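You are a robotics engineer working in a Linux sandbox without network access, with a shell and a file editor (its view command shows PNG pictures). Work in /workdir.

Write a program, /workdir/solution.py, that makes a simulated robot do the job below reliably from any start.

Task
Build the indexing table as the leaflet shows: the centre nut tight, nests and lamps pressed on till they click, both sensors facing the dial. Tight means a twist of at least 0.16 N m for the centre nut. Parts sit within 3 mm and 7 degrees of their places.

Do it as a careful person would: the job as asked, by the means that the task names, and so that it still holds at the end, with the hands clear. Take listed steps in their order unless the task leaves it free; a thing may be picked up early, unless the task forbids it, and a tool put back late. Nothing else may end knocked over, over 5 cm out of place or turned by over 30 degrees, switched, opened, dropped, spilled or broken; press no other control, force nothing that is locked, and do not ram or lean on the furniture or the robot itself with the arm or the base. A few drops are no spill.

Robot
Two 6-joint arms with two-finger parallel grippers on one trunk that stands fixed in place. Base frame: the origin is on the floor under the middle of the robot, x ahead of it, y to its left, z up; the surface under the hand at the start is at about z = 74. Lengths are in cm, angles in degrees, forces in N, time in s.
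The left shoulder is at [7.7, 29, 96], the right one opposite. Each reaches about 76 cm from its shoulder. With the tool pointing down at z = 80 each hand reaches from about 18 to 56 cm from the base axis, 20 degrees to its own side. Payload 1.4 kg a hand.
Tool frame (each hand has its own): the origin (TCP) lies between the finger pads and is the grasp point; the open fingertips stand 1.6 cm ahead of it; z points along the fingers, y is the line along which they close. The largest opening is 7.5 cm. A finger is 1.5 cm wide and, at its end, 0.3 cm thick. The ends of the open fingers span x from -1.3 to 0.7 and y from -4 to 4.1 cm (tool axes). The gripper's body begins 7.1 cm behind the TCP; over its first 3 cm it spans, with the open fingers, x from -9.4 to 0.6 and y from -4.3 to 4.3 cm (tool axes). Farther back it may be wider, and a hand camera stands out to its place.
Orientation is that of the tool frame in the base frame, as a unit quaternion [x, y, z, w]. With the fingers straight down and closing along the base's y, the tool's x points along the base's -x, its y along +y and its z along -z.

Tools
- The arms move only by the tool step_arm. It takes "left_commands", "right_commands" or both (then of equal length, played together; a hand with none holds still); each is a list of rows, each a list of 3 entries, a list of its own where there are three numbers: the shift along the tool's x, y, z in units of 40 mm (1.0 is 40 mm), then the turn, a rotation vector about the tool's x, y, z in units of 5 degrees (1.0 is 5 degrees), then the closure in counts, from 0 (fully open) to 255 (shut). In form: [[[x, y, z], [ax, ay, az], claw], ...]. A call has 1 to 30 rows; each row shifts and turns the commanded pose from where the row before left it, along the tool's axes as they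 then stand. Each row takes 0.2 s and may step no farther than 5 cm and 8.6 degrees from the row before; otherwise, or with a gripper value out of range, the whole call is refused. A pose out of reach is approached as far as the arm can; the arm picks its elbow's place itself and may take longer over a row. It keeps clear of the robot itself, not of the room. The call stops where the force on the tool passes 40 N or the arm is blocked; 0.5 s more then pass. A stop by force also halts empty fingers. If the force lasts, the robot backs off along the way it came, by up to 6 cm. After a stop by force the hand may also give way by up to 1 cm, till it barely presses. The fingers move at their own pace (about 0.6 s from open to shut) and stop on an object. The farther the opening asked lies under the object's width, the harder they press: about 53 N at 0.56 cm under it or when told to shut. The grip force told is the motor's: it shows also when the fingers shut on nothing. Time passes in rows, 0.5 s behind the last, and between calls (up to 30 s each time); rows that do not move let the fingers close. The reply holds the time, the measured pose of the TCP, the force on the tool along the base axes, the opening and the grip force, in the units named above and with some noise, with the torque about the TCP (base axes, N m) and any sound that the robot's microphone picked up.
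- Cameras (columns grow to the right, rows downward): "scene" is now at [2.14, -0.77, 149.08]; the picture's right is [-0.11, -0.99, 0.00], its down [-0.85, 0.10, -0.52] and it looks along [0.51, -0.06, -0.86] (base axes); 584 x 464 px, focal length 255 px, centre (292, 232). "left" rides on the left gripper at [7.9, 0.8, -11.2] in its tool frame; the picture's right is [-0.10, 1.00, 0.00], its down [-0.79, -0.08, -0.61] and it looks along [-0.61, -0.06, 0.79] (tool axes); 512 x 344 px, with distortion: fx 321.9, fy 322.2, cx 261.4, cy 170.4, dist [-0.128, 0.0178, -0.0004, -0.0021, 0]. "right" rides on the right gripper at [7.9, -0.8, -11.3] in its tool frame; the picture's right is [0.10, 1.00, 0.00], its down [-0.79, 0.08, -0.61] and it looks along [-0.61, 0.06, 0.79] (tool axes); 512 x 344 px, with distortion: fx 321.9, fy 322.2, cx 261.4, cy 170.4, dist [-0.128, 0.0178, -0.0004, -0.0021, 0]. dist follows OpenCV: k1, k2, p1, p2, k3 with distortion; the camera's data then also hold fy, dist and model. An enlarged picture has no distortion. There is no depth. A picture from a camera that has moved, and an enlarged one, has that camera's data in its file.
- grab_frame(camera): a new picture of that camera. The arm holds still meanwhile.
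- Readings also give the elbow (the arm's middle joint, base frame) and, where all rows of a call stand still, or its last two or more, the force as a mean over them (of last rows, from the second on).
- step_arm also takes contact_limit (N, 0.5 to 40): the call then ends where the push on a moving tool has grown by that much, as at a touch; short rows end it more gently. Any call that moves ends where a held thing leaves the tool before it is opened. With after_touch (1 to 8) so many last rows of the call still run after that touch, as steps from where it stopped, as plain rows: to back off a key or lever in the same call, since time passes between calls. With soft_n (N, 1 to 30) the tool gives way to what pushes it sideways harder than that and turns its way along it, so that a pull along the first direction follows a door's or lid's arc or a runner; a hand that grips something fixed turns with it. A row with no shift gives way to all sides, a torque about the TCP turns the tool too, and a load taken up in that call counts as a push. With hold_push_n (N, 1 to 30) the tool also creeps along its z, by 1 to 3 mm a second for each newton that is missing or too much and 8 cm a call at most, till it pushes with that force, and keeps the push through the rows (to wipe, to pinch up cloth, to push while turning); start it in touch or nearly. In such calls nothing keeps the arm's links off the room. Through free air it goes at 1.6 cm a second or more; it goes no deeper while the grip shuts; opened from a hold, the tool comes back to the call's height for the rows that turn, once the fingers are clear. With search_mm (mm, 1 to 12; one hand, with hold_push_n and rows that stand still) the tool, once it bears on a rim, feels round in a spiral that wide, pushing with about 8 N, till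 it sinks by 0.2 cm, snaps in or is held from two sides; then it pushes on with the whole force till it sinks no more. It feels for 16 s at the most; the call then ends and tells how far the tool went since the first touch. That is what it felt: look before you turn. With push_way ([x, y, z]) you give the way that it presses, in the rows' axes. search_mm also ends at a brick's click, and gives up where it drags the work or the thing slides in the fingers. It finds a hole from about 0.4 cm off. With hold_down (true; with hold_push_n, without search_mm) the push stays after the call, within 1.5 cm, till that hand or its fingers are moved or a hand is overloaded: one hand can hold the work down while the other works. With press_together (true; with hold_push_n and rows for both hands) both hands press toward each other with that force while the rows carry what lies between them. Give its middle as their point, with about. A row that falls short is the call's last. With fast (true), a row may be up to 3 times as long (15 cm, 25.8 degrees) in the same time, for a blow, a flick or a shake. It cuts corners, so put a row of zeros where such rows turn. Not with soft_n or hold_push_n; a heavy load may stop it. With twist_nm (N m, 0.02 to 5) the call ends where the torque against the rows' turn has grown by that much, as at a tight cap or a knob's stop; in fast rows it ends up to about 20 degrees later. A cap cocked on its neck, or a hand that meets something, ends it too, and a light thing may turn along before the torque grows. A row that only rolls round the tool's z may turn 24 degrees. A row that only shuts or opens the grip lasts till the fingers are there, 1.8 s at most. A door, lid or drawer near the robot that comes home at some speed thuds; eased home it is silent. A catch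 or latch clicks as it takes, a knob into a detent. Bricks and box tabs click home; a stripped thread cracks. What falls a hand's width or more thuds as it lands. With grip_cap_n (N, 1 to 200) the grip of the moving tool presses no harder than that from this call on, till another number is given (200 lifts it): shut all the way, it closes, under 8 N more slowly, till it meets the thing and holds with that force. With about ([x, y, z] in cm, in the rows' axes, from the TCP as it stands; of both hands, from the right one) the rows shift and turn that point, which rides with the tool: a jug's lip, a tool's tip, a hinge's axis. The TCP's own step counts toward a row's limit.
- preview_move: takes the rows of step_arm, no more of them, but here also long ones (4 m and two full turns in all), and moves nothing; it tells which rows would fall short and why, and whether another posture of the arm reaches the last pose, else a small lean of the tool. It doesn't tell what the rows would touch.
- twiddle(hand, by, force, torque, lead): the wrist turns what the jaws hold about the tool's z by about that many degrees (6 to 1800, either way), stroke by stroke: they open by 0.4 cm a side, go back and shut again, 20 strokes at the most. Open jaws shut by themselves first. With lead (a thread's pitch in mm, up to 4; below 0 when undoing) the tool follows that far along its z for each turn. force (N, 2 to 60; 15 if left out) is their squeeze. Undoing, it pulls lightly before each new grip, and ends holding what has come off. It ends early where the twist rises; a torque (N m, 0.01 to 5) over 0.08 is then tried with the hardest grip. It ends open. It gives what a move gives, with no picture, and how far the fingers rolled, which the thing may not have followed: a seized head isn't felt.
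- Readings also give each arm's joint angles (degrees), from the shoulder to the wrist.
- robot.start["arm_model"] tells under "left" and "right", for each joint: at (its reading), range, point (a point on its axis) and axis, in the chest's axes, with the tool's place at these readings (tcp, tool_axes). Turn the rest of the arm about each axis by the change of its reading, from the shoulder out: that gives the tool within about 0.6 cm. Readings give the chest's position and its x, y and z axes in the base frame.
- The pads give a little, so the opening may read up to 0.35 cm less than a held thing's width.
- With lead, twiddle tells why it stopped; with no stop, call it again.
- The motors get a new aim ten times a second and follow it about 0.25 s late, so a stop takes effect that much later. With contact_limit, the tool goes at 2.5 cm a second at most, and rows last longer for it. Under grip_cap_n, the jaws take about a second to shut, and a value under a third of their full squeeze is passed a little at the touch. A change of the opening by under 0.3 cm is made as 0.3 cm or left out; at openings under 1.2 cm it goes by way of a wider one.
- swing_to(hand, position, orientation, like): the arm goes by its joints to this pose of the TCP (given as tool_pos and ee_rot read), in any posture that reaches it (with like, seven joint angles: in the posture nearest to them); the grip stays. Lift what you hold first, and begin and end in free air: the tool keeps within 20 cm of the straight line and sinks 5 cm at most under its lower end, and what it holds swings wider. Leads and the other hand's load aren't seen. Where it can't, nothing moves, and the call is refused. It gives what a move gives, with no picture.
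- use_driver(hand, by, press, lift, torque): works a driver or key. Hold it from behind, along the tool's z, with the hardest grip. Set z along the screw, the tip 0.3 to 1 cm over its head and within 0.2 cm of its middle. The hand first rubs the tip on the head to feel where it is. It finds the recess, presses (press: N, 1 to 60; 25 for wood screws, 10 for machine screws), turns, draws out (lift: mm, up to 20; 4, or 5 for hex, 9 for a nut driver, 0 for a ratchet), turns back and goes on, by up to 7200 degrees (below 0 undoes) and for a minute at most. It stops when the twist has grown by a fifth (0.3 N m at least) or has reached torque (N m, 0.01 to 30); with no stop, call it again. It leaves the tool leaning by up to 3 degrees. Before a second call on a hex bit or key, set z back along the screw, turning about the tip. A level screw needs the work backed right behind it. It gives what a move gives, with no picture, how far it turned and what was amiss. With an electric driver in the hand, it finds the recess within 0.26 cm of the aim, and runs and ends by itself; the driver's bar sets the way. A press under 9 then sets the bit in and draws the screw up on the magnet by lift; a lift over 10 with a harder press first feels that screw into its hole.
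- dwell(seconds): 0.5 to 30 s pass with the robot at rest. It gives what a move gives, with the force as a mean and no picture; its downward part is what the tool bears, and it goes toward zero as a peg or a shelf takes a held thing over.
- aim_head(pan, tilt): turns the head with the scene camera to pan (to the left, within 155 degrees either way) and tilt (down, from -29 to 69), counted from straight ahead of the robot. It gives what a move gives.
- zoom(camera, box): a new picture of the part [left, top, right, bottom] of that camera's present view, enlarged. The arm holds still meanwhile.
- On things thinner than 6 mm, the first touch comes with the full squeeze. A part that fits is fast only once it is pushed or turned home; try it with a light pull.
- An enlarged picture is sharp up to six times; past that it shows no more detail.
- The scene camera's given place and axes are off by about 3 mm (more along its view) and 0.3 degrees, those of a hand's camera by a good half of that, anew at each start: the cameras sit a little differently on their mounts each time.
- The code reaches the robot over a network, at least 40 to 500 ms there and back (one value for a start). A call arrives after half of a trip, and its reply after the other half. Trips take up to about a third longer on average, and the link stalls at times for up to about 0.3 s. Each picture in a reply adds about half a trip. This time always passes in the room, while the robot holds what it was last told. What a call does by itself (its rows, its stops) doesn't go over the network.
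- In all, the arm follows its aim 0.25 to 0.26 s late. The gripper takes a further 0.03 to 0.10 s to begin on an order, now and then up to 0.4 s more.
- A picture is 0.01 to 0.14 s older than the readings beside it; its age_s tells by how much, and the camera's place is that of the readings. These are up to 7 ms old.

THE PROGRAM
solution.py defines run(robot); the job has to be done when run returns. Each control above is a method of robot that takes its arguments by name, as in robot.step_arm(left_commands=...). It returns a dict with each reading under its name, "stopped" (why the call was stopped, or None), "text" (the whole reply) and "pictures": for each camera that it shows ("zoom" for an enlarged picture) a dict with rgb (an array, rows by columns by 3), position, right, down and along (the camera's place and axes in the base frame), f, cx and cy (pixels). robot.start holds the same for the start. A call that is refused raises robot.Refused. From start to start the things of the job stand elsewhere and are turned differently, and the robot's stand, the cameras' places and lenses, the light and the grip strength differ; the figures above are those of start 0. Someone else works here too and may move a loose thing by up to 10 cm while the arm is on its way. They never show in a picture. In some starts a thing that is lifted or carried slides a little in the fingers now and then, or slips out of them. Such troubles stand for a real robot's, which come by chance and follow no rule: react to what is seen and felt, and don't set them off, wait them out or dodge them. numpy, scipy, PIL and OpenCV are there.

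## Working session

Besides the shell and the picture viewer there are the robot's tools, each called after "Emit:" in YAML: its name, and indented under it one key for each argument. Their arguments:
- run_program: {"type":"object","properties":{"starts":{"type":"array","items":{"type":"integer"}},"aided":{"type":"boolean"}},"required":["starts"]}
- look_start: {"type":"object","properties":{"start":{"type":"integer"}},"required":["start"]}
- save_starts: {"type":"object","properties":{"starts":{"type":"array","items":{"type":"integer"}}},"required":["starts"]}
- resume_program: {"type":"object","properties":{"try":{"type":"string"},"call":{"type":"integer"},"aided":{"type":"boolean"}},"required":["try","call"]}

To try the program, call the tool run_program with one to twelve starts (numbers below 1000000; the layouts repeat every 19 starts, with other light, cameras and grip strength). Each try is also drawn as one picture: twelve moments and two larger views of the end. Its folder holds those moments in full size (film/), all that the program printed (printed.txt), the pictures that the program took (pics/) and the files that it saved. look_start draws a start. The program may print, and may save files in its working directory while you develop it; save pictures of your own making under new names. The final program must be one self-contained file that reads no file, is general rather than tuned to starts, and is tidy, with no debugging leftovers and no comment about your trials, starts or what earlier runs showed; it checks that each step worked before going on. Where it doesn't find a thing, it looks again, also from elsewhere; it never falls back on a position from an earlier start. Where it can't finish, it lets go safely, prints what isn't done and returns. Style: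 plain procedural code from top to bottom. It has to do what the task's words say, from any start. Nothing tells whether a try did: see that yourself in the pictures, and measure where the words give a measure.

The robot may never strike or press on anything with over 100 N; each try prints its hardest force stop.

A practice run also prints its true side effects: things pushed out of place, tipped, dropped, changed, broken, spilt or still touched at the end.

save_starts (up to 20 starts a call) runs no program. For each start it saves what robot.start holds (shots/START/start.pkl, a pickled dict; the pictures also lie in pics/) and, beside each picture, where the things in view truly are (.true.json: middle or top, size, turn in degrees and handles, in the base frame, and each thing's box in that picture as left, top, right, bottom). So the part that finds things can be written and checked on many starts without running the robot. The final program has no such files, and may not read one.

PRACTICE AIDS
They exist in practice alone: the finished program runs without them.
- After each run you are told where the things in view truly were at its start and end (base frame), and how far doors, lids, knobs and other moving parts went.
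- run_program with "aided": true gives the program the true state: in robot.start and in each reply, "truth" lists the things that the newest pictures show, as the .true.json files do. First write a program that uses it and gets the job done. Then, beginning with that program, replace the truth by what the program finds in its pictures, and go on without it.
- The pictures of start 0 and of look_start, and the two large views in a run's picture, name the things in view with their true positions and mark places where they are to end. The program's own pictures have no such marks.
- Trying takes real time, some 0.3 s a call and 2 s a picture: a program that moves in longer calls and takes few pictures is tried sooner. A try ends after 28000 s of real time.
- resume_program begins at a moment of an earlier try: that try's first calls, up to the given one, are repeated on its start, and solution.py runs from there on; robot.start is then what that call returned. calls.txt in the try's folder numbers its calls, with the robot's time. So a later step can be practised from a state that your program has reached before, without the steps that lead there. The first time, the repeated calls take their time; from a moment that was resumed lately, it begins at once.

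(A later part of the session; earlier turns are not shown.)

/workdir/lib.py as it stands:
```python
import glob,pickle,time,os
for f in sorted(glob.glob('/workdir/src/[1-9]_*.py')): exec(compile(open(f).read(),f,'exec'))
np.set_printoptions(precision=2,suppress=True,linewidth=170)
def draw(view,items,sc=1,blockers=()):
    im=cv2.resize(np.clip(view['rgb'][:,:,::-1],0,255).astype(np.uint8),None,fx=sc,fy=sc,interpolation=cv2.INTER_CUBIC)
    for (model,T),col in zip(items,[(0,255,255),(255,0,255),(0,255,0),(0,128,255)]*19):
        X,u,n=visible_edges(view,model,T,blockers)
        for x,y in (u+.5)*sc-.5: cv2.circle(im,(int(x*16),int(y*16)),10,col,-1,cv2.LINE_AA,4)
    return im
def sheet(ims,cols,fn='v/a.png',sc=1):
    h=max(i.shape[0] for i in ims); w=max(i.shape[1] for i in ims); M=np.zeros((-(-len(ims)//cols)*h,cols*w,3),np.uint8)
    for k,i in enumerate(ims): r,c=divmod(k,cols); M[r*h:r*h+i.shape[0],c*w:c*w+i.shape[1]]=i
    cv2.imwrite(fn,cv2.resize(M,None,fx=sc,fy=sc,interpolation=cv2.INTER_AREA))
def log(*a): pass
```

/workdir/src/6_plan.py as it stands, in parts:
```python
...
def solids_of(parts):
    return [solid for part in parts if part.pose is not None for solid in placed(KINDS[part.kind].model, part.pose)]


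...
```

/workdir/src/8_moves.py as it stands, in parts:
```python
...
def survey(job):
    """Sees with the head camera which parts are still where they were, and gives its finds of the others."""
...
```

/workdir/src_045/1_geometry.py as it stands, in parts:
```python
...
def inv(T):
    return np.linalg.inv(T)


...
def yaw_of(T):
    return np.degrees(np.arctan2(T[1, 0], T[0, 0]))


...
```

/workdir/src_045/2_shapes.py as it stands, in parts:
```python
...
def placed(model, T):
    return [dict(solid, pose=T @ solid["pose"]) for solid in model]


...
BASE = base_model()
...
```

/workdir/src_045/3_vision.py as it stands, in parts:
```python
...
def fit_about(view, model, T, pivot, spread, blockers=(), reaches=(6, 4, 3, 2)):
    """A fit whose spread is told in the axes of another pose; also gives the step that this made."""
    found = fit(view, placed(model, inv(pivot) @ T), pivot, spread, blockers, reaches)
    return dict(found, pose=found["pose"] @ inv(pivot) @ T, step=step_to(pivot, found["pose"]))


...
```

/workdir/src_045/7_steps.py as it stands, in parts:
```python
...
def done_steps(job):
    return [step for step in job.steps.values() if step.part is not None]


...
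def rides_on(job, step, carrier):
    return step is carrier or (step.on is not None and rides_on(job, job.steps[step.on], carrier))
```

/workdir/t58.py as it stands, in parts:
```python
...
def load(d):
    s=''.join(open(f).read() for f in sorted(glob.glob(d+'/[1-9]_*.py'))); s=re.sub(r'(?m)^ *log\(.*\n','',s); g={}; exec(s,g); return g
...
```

```bash
cd /workdir && ls runs/048_start276 | tail -22; ls runs/048_start276/film | head -20; cat devhooks.py; cat endv.py
```

```text
film.png
log.txt
pics
printed.txt
s_end.jpg
s_trouble162.jpg
solution.py
survey1025.jpg
survey1025.pkl
survey1025.png
survey1135.jpg
survey1135.pkl
survey1135.png
survey176.jpg
survey176.pkl
survey176.png
survey23.jpg
survey23.pkl
survey23.png
survey85.jpg
survey85.pkl
survey85.png
00_0s.png
01_50s.png
02_98s.png
03_187s.png
04_271s.png
05_415s.png
06_600s.png
07_743s.png
08_919s.png
09_1195s.png
10_1403s.png
11_1553s.png

# ======== dev hooks
import pickle, time, os, base64, traceback
np.set_printoptions(precision=2,suppress=True,linewidth=200)
_LOG=open('log.txt','w'); _N=[0,0,0.]; _T0=time.time()
def log(*a):
    print('[%d %.0f]'%(_N[1],_N[2]),*[round(float(x),3) if isinstance(x,(float,np.floating)) else x for x in a],file=_LOG,flush=True)
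def _draw(view,items,blockers=()):
    im=np.clip(view['rgb'][:,:,::-1],0,255).astype(np.uint8).copy()
    for (model,T),col in zip(items,[(0,255,255),(255,0,255),(0,255,0),(0,128,255)]*19):
        X,u,n=visible_edges(view,model,T,blockers)
        for x,y in u: cv2.circle(im,(int(x*16),int(y*16)),9,col,-1,cv2.LINE_AA,4)
    return im
_fit=fit; KEEP=[False]; QUIET=[False]
_find_parts=find_parts
def find_parts(*a):
    QUIET[0]=True
    try: return _find_parts(*a)
    finally: QUIET[0]=False
def fit(view,model,T,spread,blockers=(),reaches=(6,4,3,2)):
    f=_fit(view,model,T,spread,blockers,reaches)
    if view['rgb'].shape[1]==512 and len(model) and not QUIET[0]:
        _N[0]+=1; os.makedirs('f',exist_ok=True)
        im=_draw(view,[(model,f['pose'])],blockers); cv2.putText(im,'%d c%d %.2f'%(_N[0],_N[1],f['share']),(4,14),0,.5,(0,0,255),1)
        cv2.imwrite('f/%03d.jpg'%_N[0],im)
        name=next((k for k,v in KINDS.items() if v.model[0]['corners'] is model[0]['corners']),'model')
        log('   fit',_N[0],name,'share %.2f n %d'%(f['share'],f['count']),step_to(T,f['pose']))
        if KEEP[0]: pickle.dump(dict(rgb=cv2.imencode('.png',np.clip(view['rgb'],0,255).astype('uint8'))[1],view={k:view[k] for k in('f','centre','pose')},name=name,T=T,pose=f['pose'],blockers=blockers,spread=spread,model=model),open('f/%03d.pkl'%_N[0],'wb'))
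    return f
class _Robot:
    def __init__(s,r): s._r=r; s.start=r.start; s.Refused=r.Refused; s.last=r.start
    def __getattr__(s,n):
        def call(**kw):
            r=getattr(s._r,n)(**kw); _N[1]+=1
            if 'time_s' in r: _N[2]=r['time_s']; s.last=r
            opts={k:v for k,v in kw.items() if not k.endswith('commands')}
            if n not in('zoom','grab_frame'):
                h=kw.get('hand') or ('left' if 'left_commands' in kw else 'right')
                extra={k:v for k,v in r.items() if k not in s.start and k not in('stopped','text','pictures','truth','stops so far') and not k.startswith('stopped') and 'allow' not in k and 'mean' not in k}
                if VERBOSE[0] or r.get('stopped') or extra: log('  ',n,h[0],len(kw.get(h+'_commands',[])),opts or '','F',r.get(h+'_wrist_force'),'gap',r.get(h+'_finger_gap'),r.get(h+'_finger_force'),r.get('stopped') or '',extra or '')
            return r
        return call
VERBOSE=[True]
def checkpoint(job,name):
    d={k:v for k,v in vars(job).items() if k not in('robot','wide')}
    d['wide']={h:dict(v,rgb=np.zeros((344,512,0))) for h,v in job.wide.items()}
    pickle.dump((d,_N[1]),open(f'ck_{name}.pkl','wb')); log('checkpoint',name,'call',_N[1])
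def restore(robot,blob):
    d,n=pickle.loads(base64.b64decode(blob)); _N[1]=n
    return SimpleNamespace(robot=robot,**d)
def shot(job,name,cam='scene',at=None,mag=5):
    p=job.robot.grab_frame(camera=cam)['pictures'][cam]
    if at is not None:
        v=as_view(p); size=np.array(p['rgb'].shape[1::-1]); c=np.clip(project(v,at),size/mag/2,size-size/mag/2)
        p=job.robot.zoom(camera=cam,box=np.r_[c-size/mag/2,c+size/mag/2].tolist())['pictures']['zoom']
    cv2.imwrite(f's_{name}.jpg',p['rgb'][:,:,::-1]); return p

def keep_survey(job,view):
    im=_draw(view,[(KINDS[p.kind].model,p.pose) for p in job.parts if p.pose is not None]); cv2.imwrite('survey%d.jpg'%_N[1],im)
    cv2.imwrite('survey%d.png'%_N[1],np.clip(view['rgb'][:,:,::-1],0,255).astype('uint8'))
    pickle.dump(dict(view={k:view[k] for k in('f','centre','pose')},job={k:v for k,v in vars(job).items() if k not in('robot','wide')}),open('survey%d.pkl'%_N[1],'wb'))
_next_plan=next_plan; _CK=set()
def next_plan(job,step):
    if step.name not in _CK: _CK.add(step.name); checkpoint(job,step.name.replace(' ','_'))
    return _next_plan(job,step)
def go(job):
    try:
        work(job)
        if next_step(job): log('FAILED',next_step(job).name)
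        checkpoint(job,'end')
        clear_hands(job)
        for arm in job.arms.values(): park(job,arm)
        shot(job,'end',at=apply(job.base,(1.5,-2,3)),mag=4)
    except Exception: log('CRASH',traceback.format_exc())
    log('END',len(done_steps(job)),'real',time.time()-_T0)

# end views of a clean run from the last head zoom tiles
from lib import *
import glob,re,json,sys
ims=[]
for d in sorted(glob.glob('runs/%s_start*'%sys.argv[1]),key=lambda d:int(d.split('start')[1])):
    fs=sorted(glob.glob(d+'/pics/*.png'),key=lambda f:int(re.findall(r'pics/(\d+)',f)[0]))
    last=max(i for i,f in enumerate(fs) if 'scene' in f); views=[]
    for f in fs[last+1:]:
        j=json.load(open(f[:-3]+'json')); j=j.get('camera_data',j); rgb=cv2.imread(f)
        if rgb.shape[1]!=584: break
        views.append(as_view(dict(j,rgb=rgb)))
    v=stitched(views); hsv=cv2.cvtColor(v['rgb'].astype(np.uint8),cv2.COLOR_BGR2HSV)
    x,y=project(v,np.array([48,4,80.])).astype(int); 
    sub=hsv[y-120:y+160,x-260:x+260]; m=(sub[...,1]>170)&(sub[...,2]>70); r,c=np.nonzero(m); x,y=int(np.median(c))+x-260,int(np.median(r))+y-120
    im=np.ascontiguousarray(v['rgb'][y-135:y+115,x-170:x+170].astype(np.uint8)); cv2.putText(im,d.split('start')[1],(4,14),0,.5,(0,255,255),1); ims.append(im)
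while len(ims)%4: ims.append(ims[0]*0)
cv2.imwrite('v/a.png',np.vstack([np.hstack(ims[i:i+4]) for i in range(0,len(ims),4)]))
```

```bash
cd /workdir && cat src/3_vision.py
```

```text
# ---------------------------------------------------------------- fitting models to pictures

COLOURS = ("red", "orange", "yellow", "green", "blue", "black", "white", "grey", "bench")
BENCH_RGB = np.array([124.0, 140.0, 150.0])


def as_view(picture, gain=1.0):
    """A picture with its camera as a pose, its colours scaled by gain."""
    axes = np.array([picture["right"], picture["down"], picture["along"]], float).T
    return dict(rgb=(np.asarray(picture["rgb"]) * gain).astype(np.float32), f=picture["f"],
                centre=np.array([picture["cx"], picture["cy"]]) - 0.5,
                pose=frame(picture["position"], Rotation.from_matrix(axes).as_matrix()))


def project(view, points):
    local = apply(inv(view["pose"]), points)
    return local[..., :2] / np.maximum(local[..., 2:], 0.5) * view["f"] + view["centre"]


def on_plane(view, pixels, z):
    pixels = np.asarray(pixels, float)
    rays = np.concatenate([(pixels - view["centre"]) / view["f"], np.ones(pixels.shape[:-1] + (1,))], -1)
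    rays = rays @ view["pose"][:3, :3].T
    return view["pose"][:3, 3] + rays * (z - view["pose"][2, 3]) / np.minimum(rays[..., 2:], -1e-3)


def inside(view, pixels, margin=3):
    size = np.array(view["rgb"].shape[1::-1])
    return ((pixels > margin) & (pixels < size - 1 - margin)).all(-1)


def rim_edges(solid, eye, name):
    """The visible points of a solid's top or foot rim, as rows of place, direction and slop."""
    top = name != "f"
    up, z, bevel = 2 * top - 1, solid["z"][top], solid["bevels"][top]
    outward = solid["outward"]
    over_side = ((eye[:2] - solid["points"]) * outward).sum(1)
    over_end = up * (eye[2] - z)
    side_shows = (over_side > 0) & (solid["z"][1] > solid["z"][0])
    crease = side_shows & (over_end > 0)
    inward = np.where(crease, 0.5, (over_side + over_end > 0) == side_shows)
    return np.c_[solid["points"] - outward * (bevel * inward)[:, None], z - up * bevel * (1 - inward),
                 outward[:, ::-1] * [-1, 1], np.zeros(len(outward)),
                 solid["slop"] + crease * bevel * 0.6][(side_shows | (over_end > 0)) & ~(crease & (name == "T"))]


def side_edges(solid, eye):
    """The visible points of a solid's upright edges, as rows of place, direction and slop."""
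    facing = ((eye[:2] - solid["outline"]) * solid["normal"]).sum(1) > 0
    shows = facing | np.roll(facing, 1)
    corners, slop = solid["outline"][shows], solid["slop"] + 0.03 * (facing & np.roll(facing, 1))[shows]
    if "radius" in solid and len(corners):
        middle = np.degrees(np.arctan2(eye[1], eye[0]))
        half = np.degrees(np.arccos(min(1, solid["radius"] / norm(eye[:2]))))
        corners, slop = arc((0, 0), solid["radius"], middle - half, middle + half, 2), np.full(2, solid["slop"])
    z0, z1 = solid["z"][0] + solid["bevels"][0], solid["z"][1] - solid["bevels"][1]
    count = int(np.clip((z1 - z0) / 0.19, 2, 16))
    heights = np.tile(z0 + (z1 - z0) * (np.arange(count) + 0.5) / count, len(corners))
    return np.c_[np.repeat(corners, count, 0), heights, np.tile([0, 0, 1], (len(heights), 1)), np.repeat(slop, count)]


def dome_edges(solid, eye):
    """The outline of a dome that spans a solid's foot, as rows of place, direction and slop."""
    radius, (z0, z1), outward = solid["span"] / 2, solid["z"], solid["outward"]
    out, up = outward @ eye[:2], (eye[2] - z0) * radius / (z1 - z0)
    rise = np.arctan2(up, out) - np.arccos(np.minimum(1, radius / np.hypot(out, up)))
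    points = np.c_[radius * np.cos(rise)[:, None] * outward, z0 + (z1 - z0) * np.sin(np.maximum(rise, 0))]
    along = np.roll(points, 1, 0) - np.roll(points, -1, 0)
    return np.c_[points, along / norm(along)[:, None], np.full(len(points), solid["slop"])][rise > 0]


def model_edges(model, eye):
    """The edge points that face the eye, as rows of place, direction, slop and the solid's index."""
    edges = [np.zeros((0, 8))]
    for index, solid in enumerate(model):
        local = apply(inv(solid["pose"]), eye)
        for name in solid["lines"]:
            if name in "Ttf":
                rows = rim_edges(solid, local, name)
            else:
                rows = side_edges(solid, local) if name == "s" else dome_edges(solid, local)
            edges.append(np.c_[apply(solid["pose"], rows[:, :3]), rows[:, 3:6] @ solid["pose"][:3, :3].T,
                               rows[:, 6], np.full(len(rows), index)])
    return np.vstack(edges)


def hidden(points, eye, solids, grow, owners=-1):
    """Which points lie behind one of the convex solids, grown by so much, other than their own."""
    behind = np.zeros(len(points), bool)
    for index, solid in enumerate(solids):
        if solid["planes"] is None:
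            continue
        planes = solid["planes"] @ inv(solid["pose"])
        near = points @ planes[:, :3].T + planes[:, 3] - grow
        far = planes[:, :3] @ eye + planes[:, 3] - grow
        some = np.flatnonzero(~((near > 0) & (far > 0)).any(1) & (owners != index))
        near = near[some]
        crossing = near / np.where(np.abs(near - far) < 1e-9, 1e-9, near - far)
        behind[some] |= np.where(near > 0, crossing, 0).max(1) < np.where(far > 0, crossing, 1).min(1)
    return behind


def visible_edges(view, model, T, blockers):
    """The rows of model_edges that show in a view, their pixels, and their normals in the picture."""
    eye = apply(inv(T), view["pose"][:3, 3])
    edges = model_edges(model, eye)
    edges = edges[inside(view, project(view, apply(T, edges[:, :3])))]
    edges = edges[~hidden(edges[:, :3], eye, model, -0.03, edges[:, 7])]
    edges = edges[~hidden(apply(T, edges[:, :3]), view["pose"][:3, 3], blockers, 0.08)]
    pixels = project(view, apply(T, edges[:, :3]))
    along = project(view, apply(T, edges[:, :3] + 0.01 * edges[:, 3:6])) - pixels
    return edges, pixels, along[:, ::-1] * [1, -1] / (norm(along)[:, None] + 1e-12)


def edge_offsets(view, pixels, normals, reach):
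    """How far along each normal the nearest clear edge lies, and how much it counts."""
    if "soft" not in view:
        view["soft"] = cv2.GaussianBlur(view["rgb"], (0, 0), 0.8)
    steps = np.arange(-reach - 2, reach + 3)
    profile = 0
    for aside in (-1.5, 0, 1.5):
        spots = pixels[:, None] + steps[:, None] * normals[:, None] + aside * normals[:, None, ::-1] * [1, -1]
        profile = profile + cv2.remap(view["soft"], spots.astype(np.float32), None, cv2.INTER_LINEAR,
                                      borderMode=cv2.BORDER_REPLICATE) / 3
    slope = norm(profile[:, 2:] - profile[:, :-2]) / 2
    before, here, after, steps = slope[:, :-2], slope[:, 1:-1], slope[:, 2:], steps[2:-2]
    peaks = (here >= before) & (here > after) & (here > 1.5)
    score = peaks * here / (here + 12) * np.exp(-(steps / reach) ** 2)
    best = np.arange(len(pixels)), score.argmax(1)
    before, here, after, found = before[best], here[best], after[best], peaks[best]
    offsets = steps[best[1]] + found * 0.5 * (before - after) / np.minimum(before - 2 * here + after, -1e-6)
    return offsets, found * here / (here + 6)


def fit(view, model, T, spread, blockers=(), reaches=(6, 4, 3, 2)):
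    """Refines a pose that is known to within spread (three shifts, three turns, in its own axes).

    Gives the pose, the share of the model's edges that the picture bears out, and the
    information matrix of the picture.
    """
    prior, firmness = T, np.asarray(spread, float) ** -2
    for reach in reaches:
        edges, pixels, normals = visible_edges(view, model, T, blockers)
        if len(edges) < 10:
            return dict(pose=prior, share=0.0, info=np.zeros((6, 6)), count=0)
        points = edges[:, :3]
        pixels_per_cm = view["f"] / np.median(norm(apply(T, points) - view["pose"][:3, 3]))
        grain, slop = max(1, pixels_per_cm / 35), edges[:, 6] * pixels_per_cm
        offsets, weights = edge_offsets(view, pixels, normals, int(round(reach * grain)))
        J = np.array([((project(view, apply(nudged(T, 1e-3 * axis), points)) - pixels) * normals).sum(1)
                      for axis in np.eye(6)]).T / 1e-3
        step = np.zeros(6)
        for scale in np.maximum(reach / np.array([1, 2, 4, 5]), 0.7):
            scale = np.hypot(scale * grain, slop)
            trust = weights / (1 + ((offsets - J @ step) / scale) ** 2) ** 2 / (2 * scale) ** 2
            info = J.T @ (trust[:, None] * J)
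            step = np.linalg.solve(info + np.diag(firmness), J.T @ (trust * offsets) - firmness * step_to(prior, T))
        T = nudged(T, step)
    share = np.mean((weights > 0) & (np.abs(offsets - J @ step) < 1.2 * grain + slop))
    return dict(pose=T, share=share, info=info, count=len(points))


def fit_about(view, model, T, pivot, spread, blockers=(), reaches=(6, 4, 3, 2)):
    """A fit whose spread is told in the axes of another pose; also gives the step that this made."""
    found = fit(view, placed(model, inv(pivot) @ T), pivot, spread, blockers, reaches)
    return dict(found, pose=found["pose"] @ inv(pivot) @ T, step=step_to(pivot, found["pose"]))


def colour_classes(rgb):
    """The index in COLOURS of each pixel of a picture that is balanced on the bench."""
    hue, saturation, value = cv2.split(cv2.cvtColor(rgb, cv2.COLOR_RGB2HSV))
    warmth = (rgb[..., 0] + 1) / (rgb[..., 2] + 1)
    vivid = (saturation > 0.5) & (value * saturation > 32)
    tests = [vivid & ((hue < 13) | (hue > 320)), vivid & (hue < 36), vivid & (hue < 80), vivid & (hue < 185),
             vivid, value < 58, (warmth > 0.92) & (value > 188), warmth > 0.91]
    return np.select(tests, range(len(tests)), len(tests)).astype(np.uint8)


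def cropped(view, middle, radius, pixels_per_cm):
    """The part of a view round a point, at a given scale, with maps of its edges and colours."""
    scale = pixels_per_cm * norm(middle - view["pose"][:3, 3]) / view["f"]
    half = int(radius * pixels_per_cm * 1.25) + 8
    shift = half - project(view, middle) * scale
    warp = np.c_[scale * np.eye(2), shift]
    size = (2 * half + 1, 2 * half + 1)
    soft = cv2.GaussianBlur(view["rgb"], (0, 0), 0.4 / scale) if scale < 0.5 else view["rgb"]
    rgb = cv2.warpAffine(soft, warp, size, borderMode=cv2.BORDER_REPLICATE)
    known = cv2.warpAffine(np.ones(view["rgb"].shape[:2], np.uint8), warp, size) > 0
    soft = cv2.GaussianBlur(rgb, (0, 0), 0.7)
    dx, dy = cv2.Sobel(soft, -1, 1, 0) / 8, cv2.Sobel(soft, -1, 0, 1) / 8
    total = np.hypot(norm(dx), norm(dy))
    edges = [(norm(dx * np.cos(a) + dy * np.sin(a)) / (total + 1e-3)) ** 8 * total / (total + 8)
             for a in np.arange(8) * np.pi / 8]
    classes = colour_classes(rgb)
    colours = [(classes == i) for i in range(len(COLOURS))]
    colours[COLOURS.index("grey")] |= colours[COLOURS.index("white")]
    maps = np.array([cv2.GaussianBlur((m * known).astype(np.float32), (0, 0), 0.8) for m in edges + colours])
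    return dict(rgb=rgb, maps=maps, known=known, pose=view["pose"], f=view["f"] * scale,
                centre=view["centre"] * scale + shift)


def faces(corners):
    """The foot, the top and the sides of a prism, from its two rings of corners."""
    sides = np.stack([corners[0], np.roll(corners[0], 1, 0), np.roll(corners[1], 1, 0), corners[1]], 1)
    return [corners[0], corners[1], *sides]


def paint(canvas, corners, value, convex):
    corners = np.round(np.clip(corners, -3000, 3000) * 16).astype(np.int32)
    for polygon in [cv2.convexHull(corners.reshape(-1, 2))] if convex else faces(corners):
        cv2.fillPoly(canvas, [np.ascontiguousarray(polygon)], value, shift=4)


def silhouette(view, model, T):
    """For each pixel 1 + the index of the colour that the model has there; 255 for any, 0 for none."""
    canvas = np.zeros(view["rgb"].shape[:2], np.uint8)
    shapes = [(apply(solid["pose"], solid["corners"]), solid) for solid in placed(model, T)
              if "mirror" not in solid or solid["pose"][2, 2] > 0.6]
    shapes.sort(key=lambda shape: -norm(shape[0].reshape(-1, 3).mean(0) - view["pose"][:3, 3]))
    for corners, solid in shapes:
        value = COLOURS.index(solid["colour"]) + 1 if solid["colour"] else 255
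        paint(canvas, project(view, corners), value, solid["planes"] is not None)
    return canvas


def match(crop, model, T, reach, blockers=()):
    """Slides the model's edges and colours over a crop; gives the best score and the pixel shift."""
    _, pixels, normals = visible_edges(crop, model, T, blockers)
    pixels = np.round(pixels).astype(int)
    keep = crop["known"][pixels[:, 1], pixels[:, 0]]
    if keep.sum() < 10:
        return 0.0, np.zeros(2)
    layers = np.round(np.arctan2(normals[keep, 1], normals[keep, 0]) / np.pi * 8).astype(int) % 8
    groups = [(layers, pixels[keep, 1], pixels[keep, 0], 1.0)]
    labels = silhouette(crop, model, T)
    painted = (labels > 0) & (labels < 255)
    around = (cv2.dilate(labels, np.ones((7, 7), np.uint8)) > 0) & (labels == 0)
    for area, weight in ((painted, 0.5), (around, -0.5)) if painted.any() else ():
        rows, columns = np.nonzero(area & crop["telling"])
        layers = np.where(painted, labels, np.bincount(labels[painted]).argmax())[rows, columns].astype(int) + 7
        groups.append((layers, rows, columns, weight * min(1, 3 * len(rows) / max(area.sum(), 1))))
    padded = np.pad(crop["maps"], ((0, 0), (reach, reach), (reach, reach)))
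    windows = np.lib.stride_tricks.sliding_window_view(padded, (2 * reach + 1,) * 2, (1, 2))
    score = 0
    for layers, rows, columns, weight in groups:
        pick = np.linspace(0, len(rows) - 1, min(len(rows), 250)).astype(int)
        score = score + weight * windows[layers[pick], rows[pick], columns[pick]].sum(0) / max(len(pick), 1)
    row, column = np.unravel_index(score.argmax(), score.shape)
    return float(score.max()), np.array([column, row]) - reach


def extent(model):
    """The middle of a model and the radius of a ball round it."""
    corners = corners_of(model)
    middle = (corners.min(0) + corners.max(0)) / 2
    return middle, norm(corners - middle).max()


def telling(crop, model, T, blockers):
    """The pixels whose colour tells if the model is there: nothing is in front, nor of that colour behind."""
    sights = np.vstack([apply(T, corners_of(model)), crop["pose"][:3, 3]])
    sights = np.c_[sights, np.ones(len(sights))].T
    in_front = [solid for solid in blockers if solid["planes"] is not None
                and (solid["planes"] @ inv(solid["pose"]) @ sights).min(1).max() < -0.2]
    alike = [COLOURS.index(solid["colour"]) + 1 for solid in model if solid["colour"]] + [255]
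    behind, before = (silhouette(crop, solids, np.eye(4)) for solids in (blockers, in_front))
    return crop["known"] & (before == 0) & ~np.isin(behind, alike)


def ranked(view, model, guesses, radius, blockers=(), pixels_per_cm=8, level=True):
    """The guessed poses, each slid by up to radius (level or across the view), with their scores; the best first."""
    middle, size = extent(model)
    crop = cropped(view, guesses[0][:3, 3], norm(middle) + size + radius, pixels_per_cm)
    crop["telling"], results = telling(crop, model, guesses[0], blockers), []
    for T in guesses:
        score, shift = match(crop, model, T, int(radius * pixels_per_cm), blockers)
        point = apply(T, middle)
        slide = view["pose"][:3, :2] @ shift * apply(inv(view["pose"]), point)[2] / crop["f"]
        if level:
            slide = on_plane(crop, project(crop, point) + shift, point[2]) - point
        results.append((frame(slide) @ T, score))
    return sorted(results, key=lambda result: -result[1])


def search(*arguments, **options):
    return ranked(*arguments, **options)[0]
```

```bash
cd /workdir && cat > t77.py <<'EOF'
from lib import *
import glob,re,pickle,sys
for d in sorted(sum([glob.glob('runs/%s_start*'%r) for r in sys.argv[1:]],[])):
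    fs=sorted(glob.glob(d+'/survey*.pkl'),key=lambda f:int(re.findall(r'survey(\d+)',f)[0]))
    out=[]
    for f in fs:
        D=pickle.load(open(f,'rb')); job=SimpleNamespace(**D['job'])
        if job.steps['red workpiece'].part is None: continue
        view=dict(D['view'],rgb=cv2.imread(f[:-3]+'png')[:,:,::-1].astype(np.float32))
        dial=job.steps['dial']
        riders=[o.part for o in done_steps(job) if rides_on(job,o,dial)]
        fixed=placed(BASE,job.base)+solids_of(o.part for o in done_steps(job) if not rides_on(job,o,dial))
        b=fit_about(view,fixed,np.eye(4),job.base,(0.2,0.2,0.2,0.1,0.1,0.5),solids_of(riders))
        r=fit_about(view,solids_of(riders),np.eye(4),dial.part.pose,(0.2,0.2,0.2,0.1,0.1,3),fixed)
        est=yaw_of(inv(job.base)@dial.part.pose)
        out.append('%s est %.1f head %.1f (base %.1f, sh %.2f, baseyaw %.1f)'%(re.findall(r'survey(\d+)',f)[0],est,est+r['step'][5],b['step'][5],r['share'],yaw_of(job.base)))
    print(d[5:],' | '.join(out))
EOF
python3 t77.py 044 047 048
```

```text
044_start240 1033 est -0.6 head -1.9 (base 0.1, sh 0.92, baseyaw -0.1)
044_start241 1196 est 0.4 head 0.1 (base 0.1, sh 0.94, baseyaw -0.1)
044_start242 1062 est -0.3 head -1.5 (base 0.1, sh 0.88, baseyaw -0.2) | 1188 est -0.3 head -1.5 (base 0.1, sh 0.88, baseyaw -0.2)
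044_start243 1137 est 0.5 head 0.5 (base 0.1, sh 0.89, baseyaw -0.1)
044_start244 870 est 0.2 head 0.1 (base 0.0, sh 0.87, baseyaw -0.0) | 1094 est 0.2 head 0.1 (base 0.0, sh 0.85, baseyaw -0.0)
044_start245 1056 est -0.4 head -0.1 (base 0.1, sh 0.90, baseyaw -0.1)
044_start246 1037 est 0.7 head 0.9 (base 0.1, sh 0.90, baseyaw -0.5)
044_start247 987 est -0.7 head -0.9 (base -0.0, sh 0.90, baseyaw -0.3)
044_start248 1149 est 0.2 head 0.2 (base 0.1, sh 0.93, baseyaw 0.0)
044_start249 1224 est -1.2 head -1.1 (base -0.0, sh 0.87, baseyaw 0.2)
044_start250 970 est -0.8 head -0.9 (base 0.1, sh 0.88, baseyaw -0.1)
044_start251 824 est -1.6 head -1.8 (base 0.0, sh 0.89, baseyaw -0.1) | 1095 est -1.6 head -1.7 (base 0.0, sh 0.88, baseyaw -0.1)
047_start256 1143 est -0.9 head -1.2 (base -0.0, sh 0.95, baseyaw -0.3)
047_start264 1027 est -1.0 head -1.0 (base 0.1, sh 0.91, baseyaw 0.1)
047_start265 792 est -0.1 head -0.2 (base 0.0, sh 0.93, baseyaw -0.2) | 956 est -0.1 head -0.2 (base 0.1, sh 0.93, baseyaw -0.2)
047_start266 913 est -0.5 head 0.0 (base 0.0, sh 0.91, baseyaw 0.4) | 1114 est -0.5 head 0.0 (base 0.1, sh 0.92, baseyaw 0.4)
047_start267 1195 est -0.6 head -0.9 (base 0.1, sh 0.92, baseyaw -0.0)
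047_start268 1171 est -1.0 head -0.7 (base 0.0, sh 0.93, baseyaw -0.1)
047_start269 1057 est -0.1 head -0.0 (base 0.1, sh 0.90, baseyaw -0.2)
047_start270 999 est -0.6 head -0.7 (base 0.1, sh 0.87, baseyaw -0.2)
047_start271 1085 est -1.1 head -1.1 (base 0.1, sh 0.90, baseyaw 0.2)
047_start272 1105 est -0.2 head -0.2 (base -0.1, sh 0.93, baseyaw 0.1)
047_start273 1032 est -0.7 head -0.7 (base 0.0, sh 0.91, baseyaw 0.1)
047_start274 1036 est 0.5 head 0.7 (base 0.0, sh 0.90, baseyaw -0.1)
048_start275 1061 est -0.5 head -0.5 (base 0.0, sh 0.87, baseyaw -0.2) | 1064 est -0.5 head -0.3 (base 0.1, sh 0.52, baseyaw -0.2) | 1067 est -0.5 head 0.5 (base 0.1, sh 0.29, baseyaw -0.2) | 1069 est -0.5 head -0.3 (base -0.0, sh 0.78, baseyaw -0.2) | 1071 est -0.5 head -0.5 (base 0.2, sh 0.00, baseyaw -0.2) | 1074 est -0.5 head -1.2 (base 0.0, sh 0.33, baseyaw -0.2) | 1076 est -0.5 head 0.0 (base 0.1, sh 0.32, baseyaw -0.2) | 1078 est -0.5 head -0.5 (base 0.0, sh 0.76, baseyaw -0.2) | 1080 est -0.5 head -0.5 (base -0.1, sh 0.00, baseyaw -0.2) | 1191 est -0.5 head -0.4 (base 0.0, sh 0.87, baseyaw -0.2)
048_start276 1025 est -1.3 head -1.4 (base -0.0, sh 0.87, baseyaw -0.1) | 1135 est -1.3 head -3.5 (base 0.1, sh 0.88, baseyaw -0.1)
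048_start277 1089 est -0.6 head -0.7 (base 0.1, sh 0.89, baseyaw -0.1)
048_start278 852 est -0.7 head -0.4 (base -0.0, sh 0.89, baseyaw -0.3) | 1056 est -0.7 head -0.4 (base -0.0, sh 0.89, baseyaw -0.3) | 1135 est -0.7 head -0.4 (base 0.1, sh 0.89, baseyaw -0.3)
048_start279 1023 est 0.4 head 0.3 (base -0.0, sh 0.90, baseyaw -0.1) | 1080 est 0.4 head 0.3 (base 0.1, sh 0.90, baseyaw -0.1)
048_start280 1068 est -1.4 head -1.5 (base -0.0, sh 0.89, baseyaw 0.0) | 1202 est -1.4 head -1.5 (base 0.0, sh 0.87, baseyaw 0.0)
048_start281 1185 est -0.7 head -0.5 (base 0.0, sh 0.93, baseyaw -0.3)
048_start283 1099 est -0.9 head -0.6 (base 0.0, sh 0.88, baseyaw -0.2)
048_start284 1059 est 0.5 head 0.7 (base 0.0, sh 0.93, baseyaw -0.0)
048_start285 1114 est -0.7 head -0.7 (base -0.0, sh 0.88, baseyaw 0.2)
```

```bash
cd /workdir && cat src/4_survey.py
```

```text
# ---------------------------------------------------------------- surveying the bench

BENCH = [prism(rectangle(65, 130), 0, 0, "bench", lines="t")]
LEAFLET = [prism(rectangle(29.7, 42.0), -0.5, 0, "grey", frame((0, 0, 0.3), rot("y", -59)) @ flat(14.85), "t")]


def bench_gain(view):
    """Factors that give the bench top its standard colour."""
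    x, y = np.meshgrid(np.arange(30, 70.0), np.arange(-55, 55.0))
    pixels = project(view, np.c_[x.ravel(), y.ravel(), np.full(x.size, BENCH_Z)])
    columns, rows = pixels[inside(view, pixels)].astype(int).T
    return BENCH_RGB / np.median(view["rgb"][rows, columns], 0)


def stitched(views):
    """One view from enlarged pieces of the same picture."""
    centre = np.max([view["centre"] for view in views], 0)
    corners = [np.round(centre - view["centre"]).astype(int) for view in views]
    height, width = views[0]["rgb"].shape[:2]
    rgb = np.zeros((*(np.max(corners, 0)[::-1] + (height, width)), 3), np.float32)
    for view, (left, top) in zip(views, corners):
        rgb[top:top + height, left:left + width] = view["rgb"]
    return dict(rgb=rgb, f=views[0]["f"], centre=centre, pose=views[0]["pose"])


def find_base(view):
    guesses = [flat(46, 0, PLATE_Z, yaw) for yaw in range(-20, 21, 4)]
    pose, _ = search(view, BASE, guesses, 24, pixels_per_cm=2.5)
    pose, _ = search(view, BASE, [pose @ flat(yaw=yaw) for yaw in (-2, -1, 0, 1, 2)], 2, pixels_per_cm=5)
    return fit(view, BASE, pose, (2, 2, 1, 0.3, 0.3, 3), reaches=(12, 8, 5, 3, 3))


def find_leaflet(view, base):
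    guesses = [base @ flat(27, 0, -PLATE_HEIGHT, yaw) for yaw in range(-20, 21, 2)]
    pose, _ = search(view, LEAFLET, guesses, 16, placed(BASE, base), pixels_per_cm=2.5)
    return fit(view, LEAFLET, pose, (2, 2, 0.3, 0.3, 2, 3))


def find_bench(view, base):
    return search(view, BENCH, [base @ flat(13.5, -2, -PLATE_HEIGHT)], 15, pixels_per_cm=1.5)[0]


def colour_spots(view, mask):
    """The pixels deepest inside the patches of a mask, a part's width apart."""
    depth = cv2.distanceTransform(cv2.medianBlur(mask.astype(np.uint8), 5), cv2.DIST_L2, 3)
    pixels_per_cm = view["f"] * view["pose"][2, 2] / (BENCH_Z - view["pose"][2, 3])
    spots = []
    while depth.max() > 0.28 * pixels_per_cm and len(spots) < 30:
        row, column = np.unravel_index(depth.argmax(), depth.shape)
        spots.append((column, row))
        cv2.circle(depth, (int(column), int(row)), int(depth.max() * 1.2 + 1.5 * pixels_per_cm), 0, -1)
    return spots


def places_to_try(job, view, kind, blockers, astray):
    """Pixels where a missing part may show: patches of its colour that nothing known accounts for."""
    if "classes" not in view:
        view["classes"] = colour_classes(cv2.GaussianBlur(view["rgb"], (0, 0), 1.0))
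    colours = [solid["colour"] for solid in KINDS[kind].model if solid["colour"] not in (None, "black")] + ["black"]
    shades = np.array([COLOURS.index(shade) for shade in (("grey", "white") if colours[0] == "grey" else colours[:1])])
    known = silhouette(view, blockers, np.eye(4))
    known = np.isin(known, [*shades + 1, 255]) if astray else known > 0
    known = cv2.dilate(known.astype(np.uint8), np.ones((7, 7), np.uint8))
    free = (silhouette(view, BENCH, job.bench) > 0) & (known == 0)
    spots = colour_spots(view, free & np.isin(view["classes"], shades))
    if astray and colours[0] == "grey":
        grid = project(view, apply(job.base, [(x, y, 3) for x in range(-8, 13, 5) for y in range(-14, 13, 5)]))
        spots += list(grid[inside(view, grid)])
    return spots


def yaws_of(kind, step=10):
    return np.arange(0, KINDS[kind].turn or step, step)


def ways_to_lie(kind, step):
    """Orientations of a part on its side."""
    bearings = range(0, 360, step) if KINDS[kind].height > 0.8 * KINDS[kind].radius else ()
    return [rot("z", bearing) @ rot("y", 90) @ rot("z", yaw) for bearing in bearings for yaw in yaws_of(kind, 90)]


def ways_to_rest(kind, point):
    """Poses in which a part may rest round a point after a fall: standing, leaning, upside down or on its side."""
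    leans = [(0, 0)] + [(bearing, lean) for lean in (15, 30, 45, 60) for bearing in range(0, 360, 45)]
    leans += [(bearing, 180 - lean) for bearing, lean in leans if len(KINDS[kind].alike) == 1]
    ways = [rot("z", bearing) @ rot("y", lean) @ rot("z", yaw - bearing)
            for bearing, lean in leans for yaw in yaws_of(kind, 15)]
    return frame(point, np.array(ways + ways_to_lie(kind, 10))) @ frame(-extent(KINDS[kind].model)[0])


def middle_of(kind, pose):
    """Upright axes at the middle of a part."""
    return frame(apply(pose, extent(KINDS[kind].model)[0]))


def locate(view, kind, guesses, radius, blockers, astray=False):
    """Searches near the guesses for a part that rests there; gives the find, with its pose and a score."""
    model = KINDS[kind].model
    pose, _ = search(view, model, guesses, radius, blockers)
    if astray:
        found = fit_about(view, model, pose, middle_of(kind, pose), (0.5, 0.5, 0.2, 5, 5, 8), blockers, (8, 6, 4, 3, 2))
    else:
        found = fit(view, model, pose, (0.5, 0.5, 0.03, 0.1, 0.1, 8 if KINDS[kind].turn else 0.01), blockers)
    shown = found["count"] / len(model_edges(model, apply(inv(found["pose"]), view["pose"][:3, 3])))
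    score = search(view, model, [found["pose"]], 0.15, blockers)[1] + found["share"] - 1 - max(0, 0.6 - shown)
    return SimpleNamespace(kind=kind, pose=found["pose"], astray=astray, score=score)


def locate_standing(view, kind, spot, blockers):
    """The find of a part that shows at a pixel and stands on the bench."""
    middle, size = extent(KINDS[kind].model)
    x, y, _ = on_plane(view, spot, BENCH_Z + (5.5 if kind == "post" else middle[2]))
    return locate(view, kind, [flat(x, y, BENCH_Z, yaw) for yaw in yaws_of(kind)], 0.5 * size + 0.5, blockers)


def locate_astray(view, kind, spot, blockers, ground):
    """Finds of a part that shows at a pixel and has come to rest anyhow on the ground."""
    model, finds = KINDS[kind].model, []
    middle, size = extent(model)
    points = np.vstack([KINDS[kind].corners * [share, share, 1] for share in (1, 0.65, 0.35, 0.1)])
    guesses = ways_to_rest(kind, on_plane(view, spot, PLATE_Z + 1))
    for pose, _ in ranked(view, model, guesses, 0.5 * size + 0.7, pixels_per_cm=5)[:8]:
        ray = apply(pose, middle) - view["pose"][:3, 3]
        poses = frame(np.arange(-14, 6, 0.1)[:, None] * ray / -ray[2]) @ pose
        clear = headroom(ground, poses, points) > 0
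        finds += [locate(view, kind, [rest], 0.5, blockers, True) for rest in poses[:-1][clear[:-1] & ~clear[1:]]]
    return finds


def locate_at(view, kind, pose, blockers, astray):
    """The find of a part near a pose, however it is turned there."""
    return locate(view, kind, [pose @ flat(yaw=yaw) for yaw in yaws_of(kind)], 0.6, blockers, astray)


def missing_parts(job, kind=None):
    return [part for part in job.parts if part.pose is None and kind in (None, part.kind)]


def fixed_solids(job, *without):
    return scenery(job, *without) + placed(LEAFLET, job.leaflet)


def finds_in(job, view, kind, blockers, astray):
    """Where a view may show a part of some kind: standing on the bench or, if astray, also anywhere else."""
    finds = [locate_standing(view, kind, spot, blockers) for spot in places_to_try(job, view, kind, blockers, False)]
    step, ground = next_step(job), cv2.erode(height_map(scenery(job)), np.ones((5, 5)))
    for spot in places_to_try(job, view, kind, blockers, True) if astray else ():
        finds += locate_astray(view, kind, spot, blockers, ground)
    if astray and step and step.kind == kind:
        finds.append(locate_at(view, kind, raised(seat_of(job, step), step.rest / 2), blockers, True))
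        finds[-1].score += 0.15
    return [find for find in finds if from_the_edge(job, middle_of(kind, find.pose)[:3, 3]) > 0.3]


def count_near(kind, pose, others, distance):
    """How many of some parts or finds are of a kind and lie within a distance of a pose."""
    return sum(norm((middle_of(kind, other.pose) - middle_of(kind, pose))[:3, 3]) < distance
               for other in others if other.kind == kind and other.pose is not None)


def accept(job, finds, least):
    """Takes the best finds for missing parts. One counts for less each time that it has been taken before."""
    def trust(find):
        return find.score - 0.15 * count_near(find.kind, find.pose, job.accepted, 1.5)

    for find in sorted(finds, key=lambda find: 0.1 * find.astray - trust(find)):
        for part in missing_parts(job, find.kind)[:1]:
            if trust(find) > least and not count_near(find.kind, find.pose, job.parts, 2.5):
                part.pose, part.astray = find.pose, find.astray
                job.accepted.append(find)


def find_parts(job, view, in_front=()):
    """Looks for the missing parts in a view and gives all finds. A part that hasn't been lifted probably stands."""
    finds = []
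    for astray in (False, True):
        for kind in KINDS:
            if any(astray or not part.astray for part in missing_parts(job, kind)):
                finds += finds_in(job, view, kind, fixed_solids(job) + list(in_front), astray)
                log('  find', kind, astray, [(round(float(f.score), 2), f.pose[:3, 3].round(1).tolist(), round(lean_of(f.pose))) for f in sorted(finds, key=lambda f: -f.score) if f.kind == kind][:3]) if astray else None
                accept(job, finds, 0.5)
    return finds


def in_sight(job, view, part):
    """Whether a view shows most of the place where a part is thought to be."""
    shown, bare = (len(visible_edges(view, KINDS[part.kind].model, raised(part.pose, 0.1), solids)[0])
                   for solids in (fixed_solids(job, part), ()))
    return shown > 0.5 * bare


def park(job, arm):
    """Takes a hand out of the head camera's way."""
    side = SIDES[arm.hand]
    pose = frame((14, 58 * side, 101), tool_turn(60 * side, 0))
    if norm(tool_pose(arm)[:3, 3] - pose[:3, 3]) < 3:
        return
    if job.base is None:
        follow(job, arm, forward(arm.hand, np.linspace(arm.motors, inverse(arm.hand, pose)[0], 20)))
    else:
        travel(job, arm, pose)


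def bench_pictures(job):
    """The head camera's whole view, and its view of the bench enlarged four times."""
    for arm in job.arms.values():
        park(job, arm)
    picture = job.robot.grab_frame(camera="scene")["pictures"]["scene"]
    gain = bench_gain(as_view(picture))
    wide = as_view(picture, gain)
    size = np.array(wide["rgb"].shape[1::-1])
    piece = size // 4
    corners = project(wide, [(x, y, z) for x in (20, 86) for y in (-74, 74) for z in (BENCH_Z, BENCH_Z + 7)])
    low, high = np.clip(corners.min(0), 0, size), np.clip(corners.max(0), 0, size)
    starts = [np.linspace(a, b - n, int(np.ceil((b - a) / (n - 2)))).astype(int) for a, b, n in zip(low, high, piece)]
    boxes = [np.r_[left, top, (left, top) + piece].tolist() for left in starts[0] for top in starts[1]]
    close = stitched([as_view(job.robot.zoom(camera="scene", box=box)["pictures"]["zoom"], gain) for box in boxes])
    return wide, close
```

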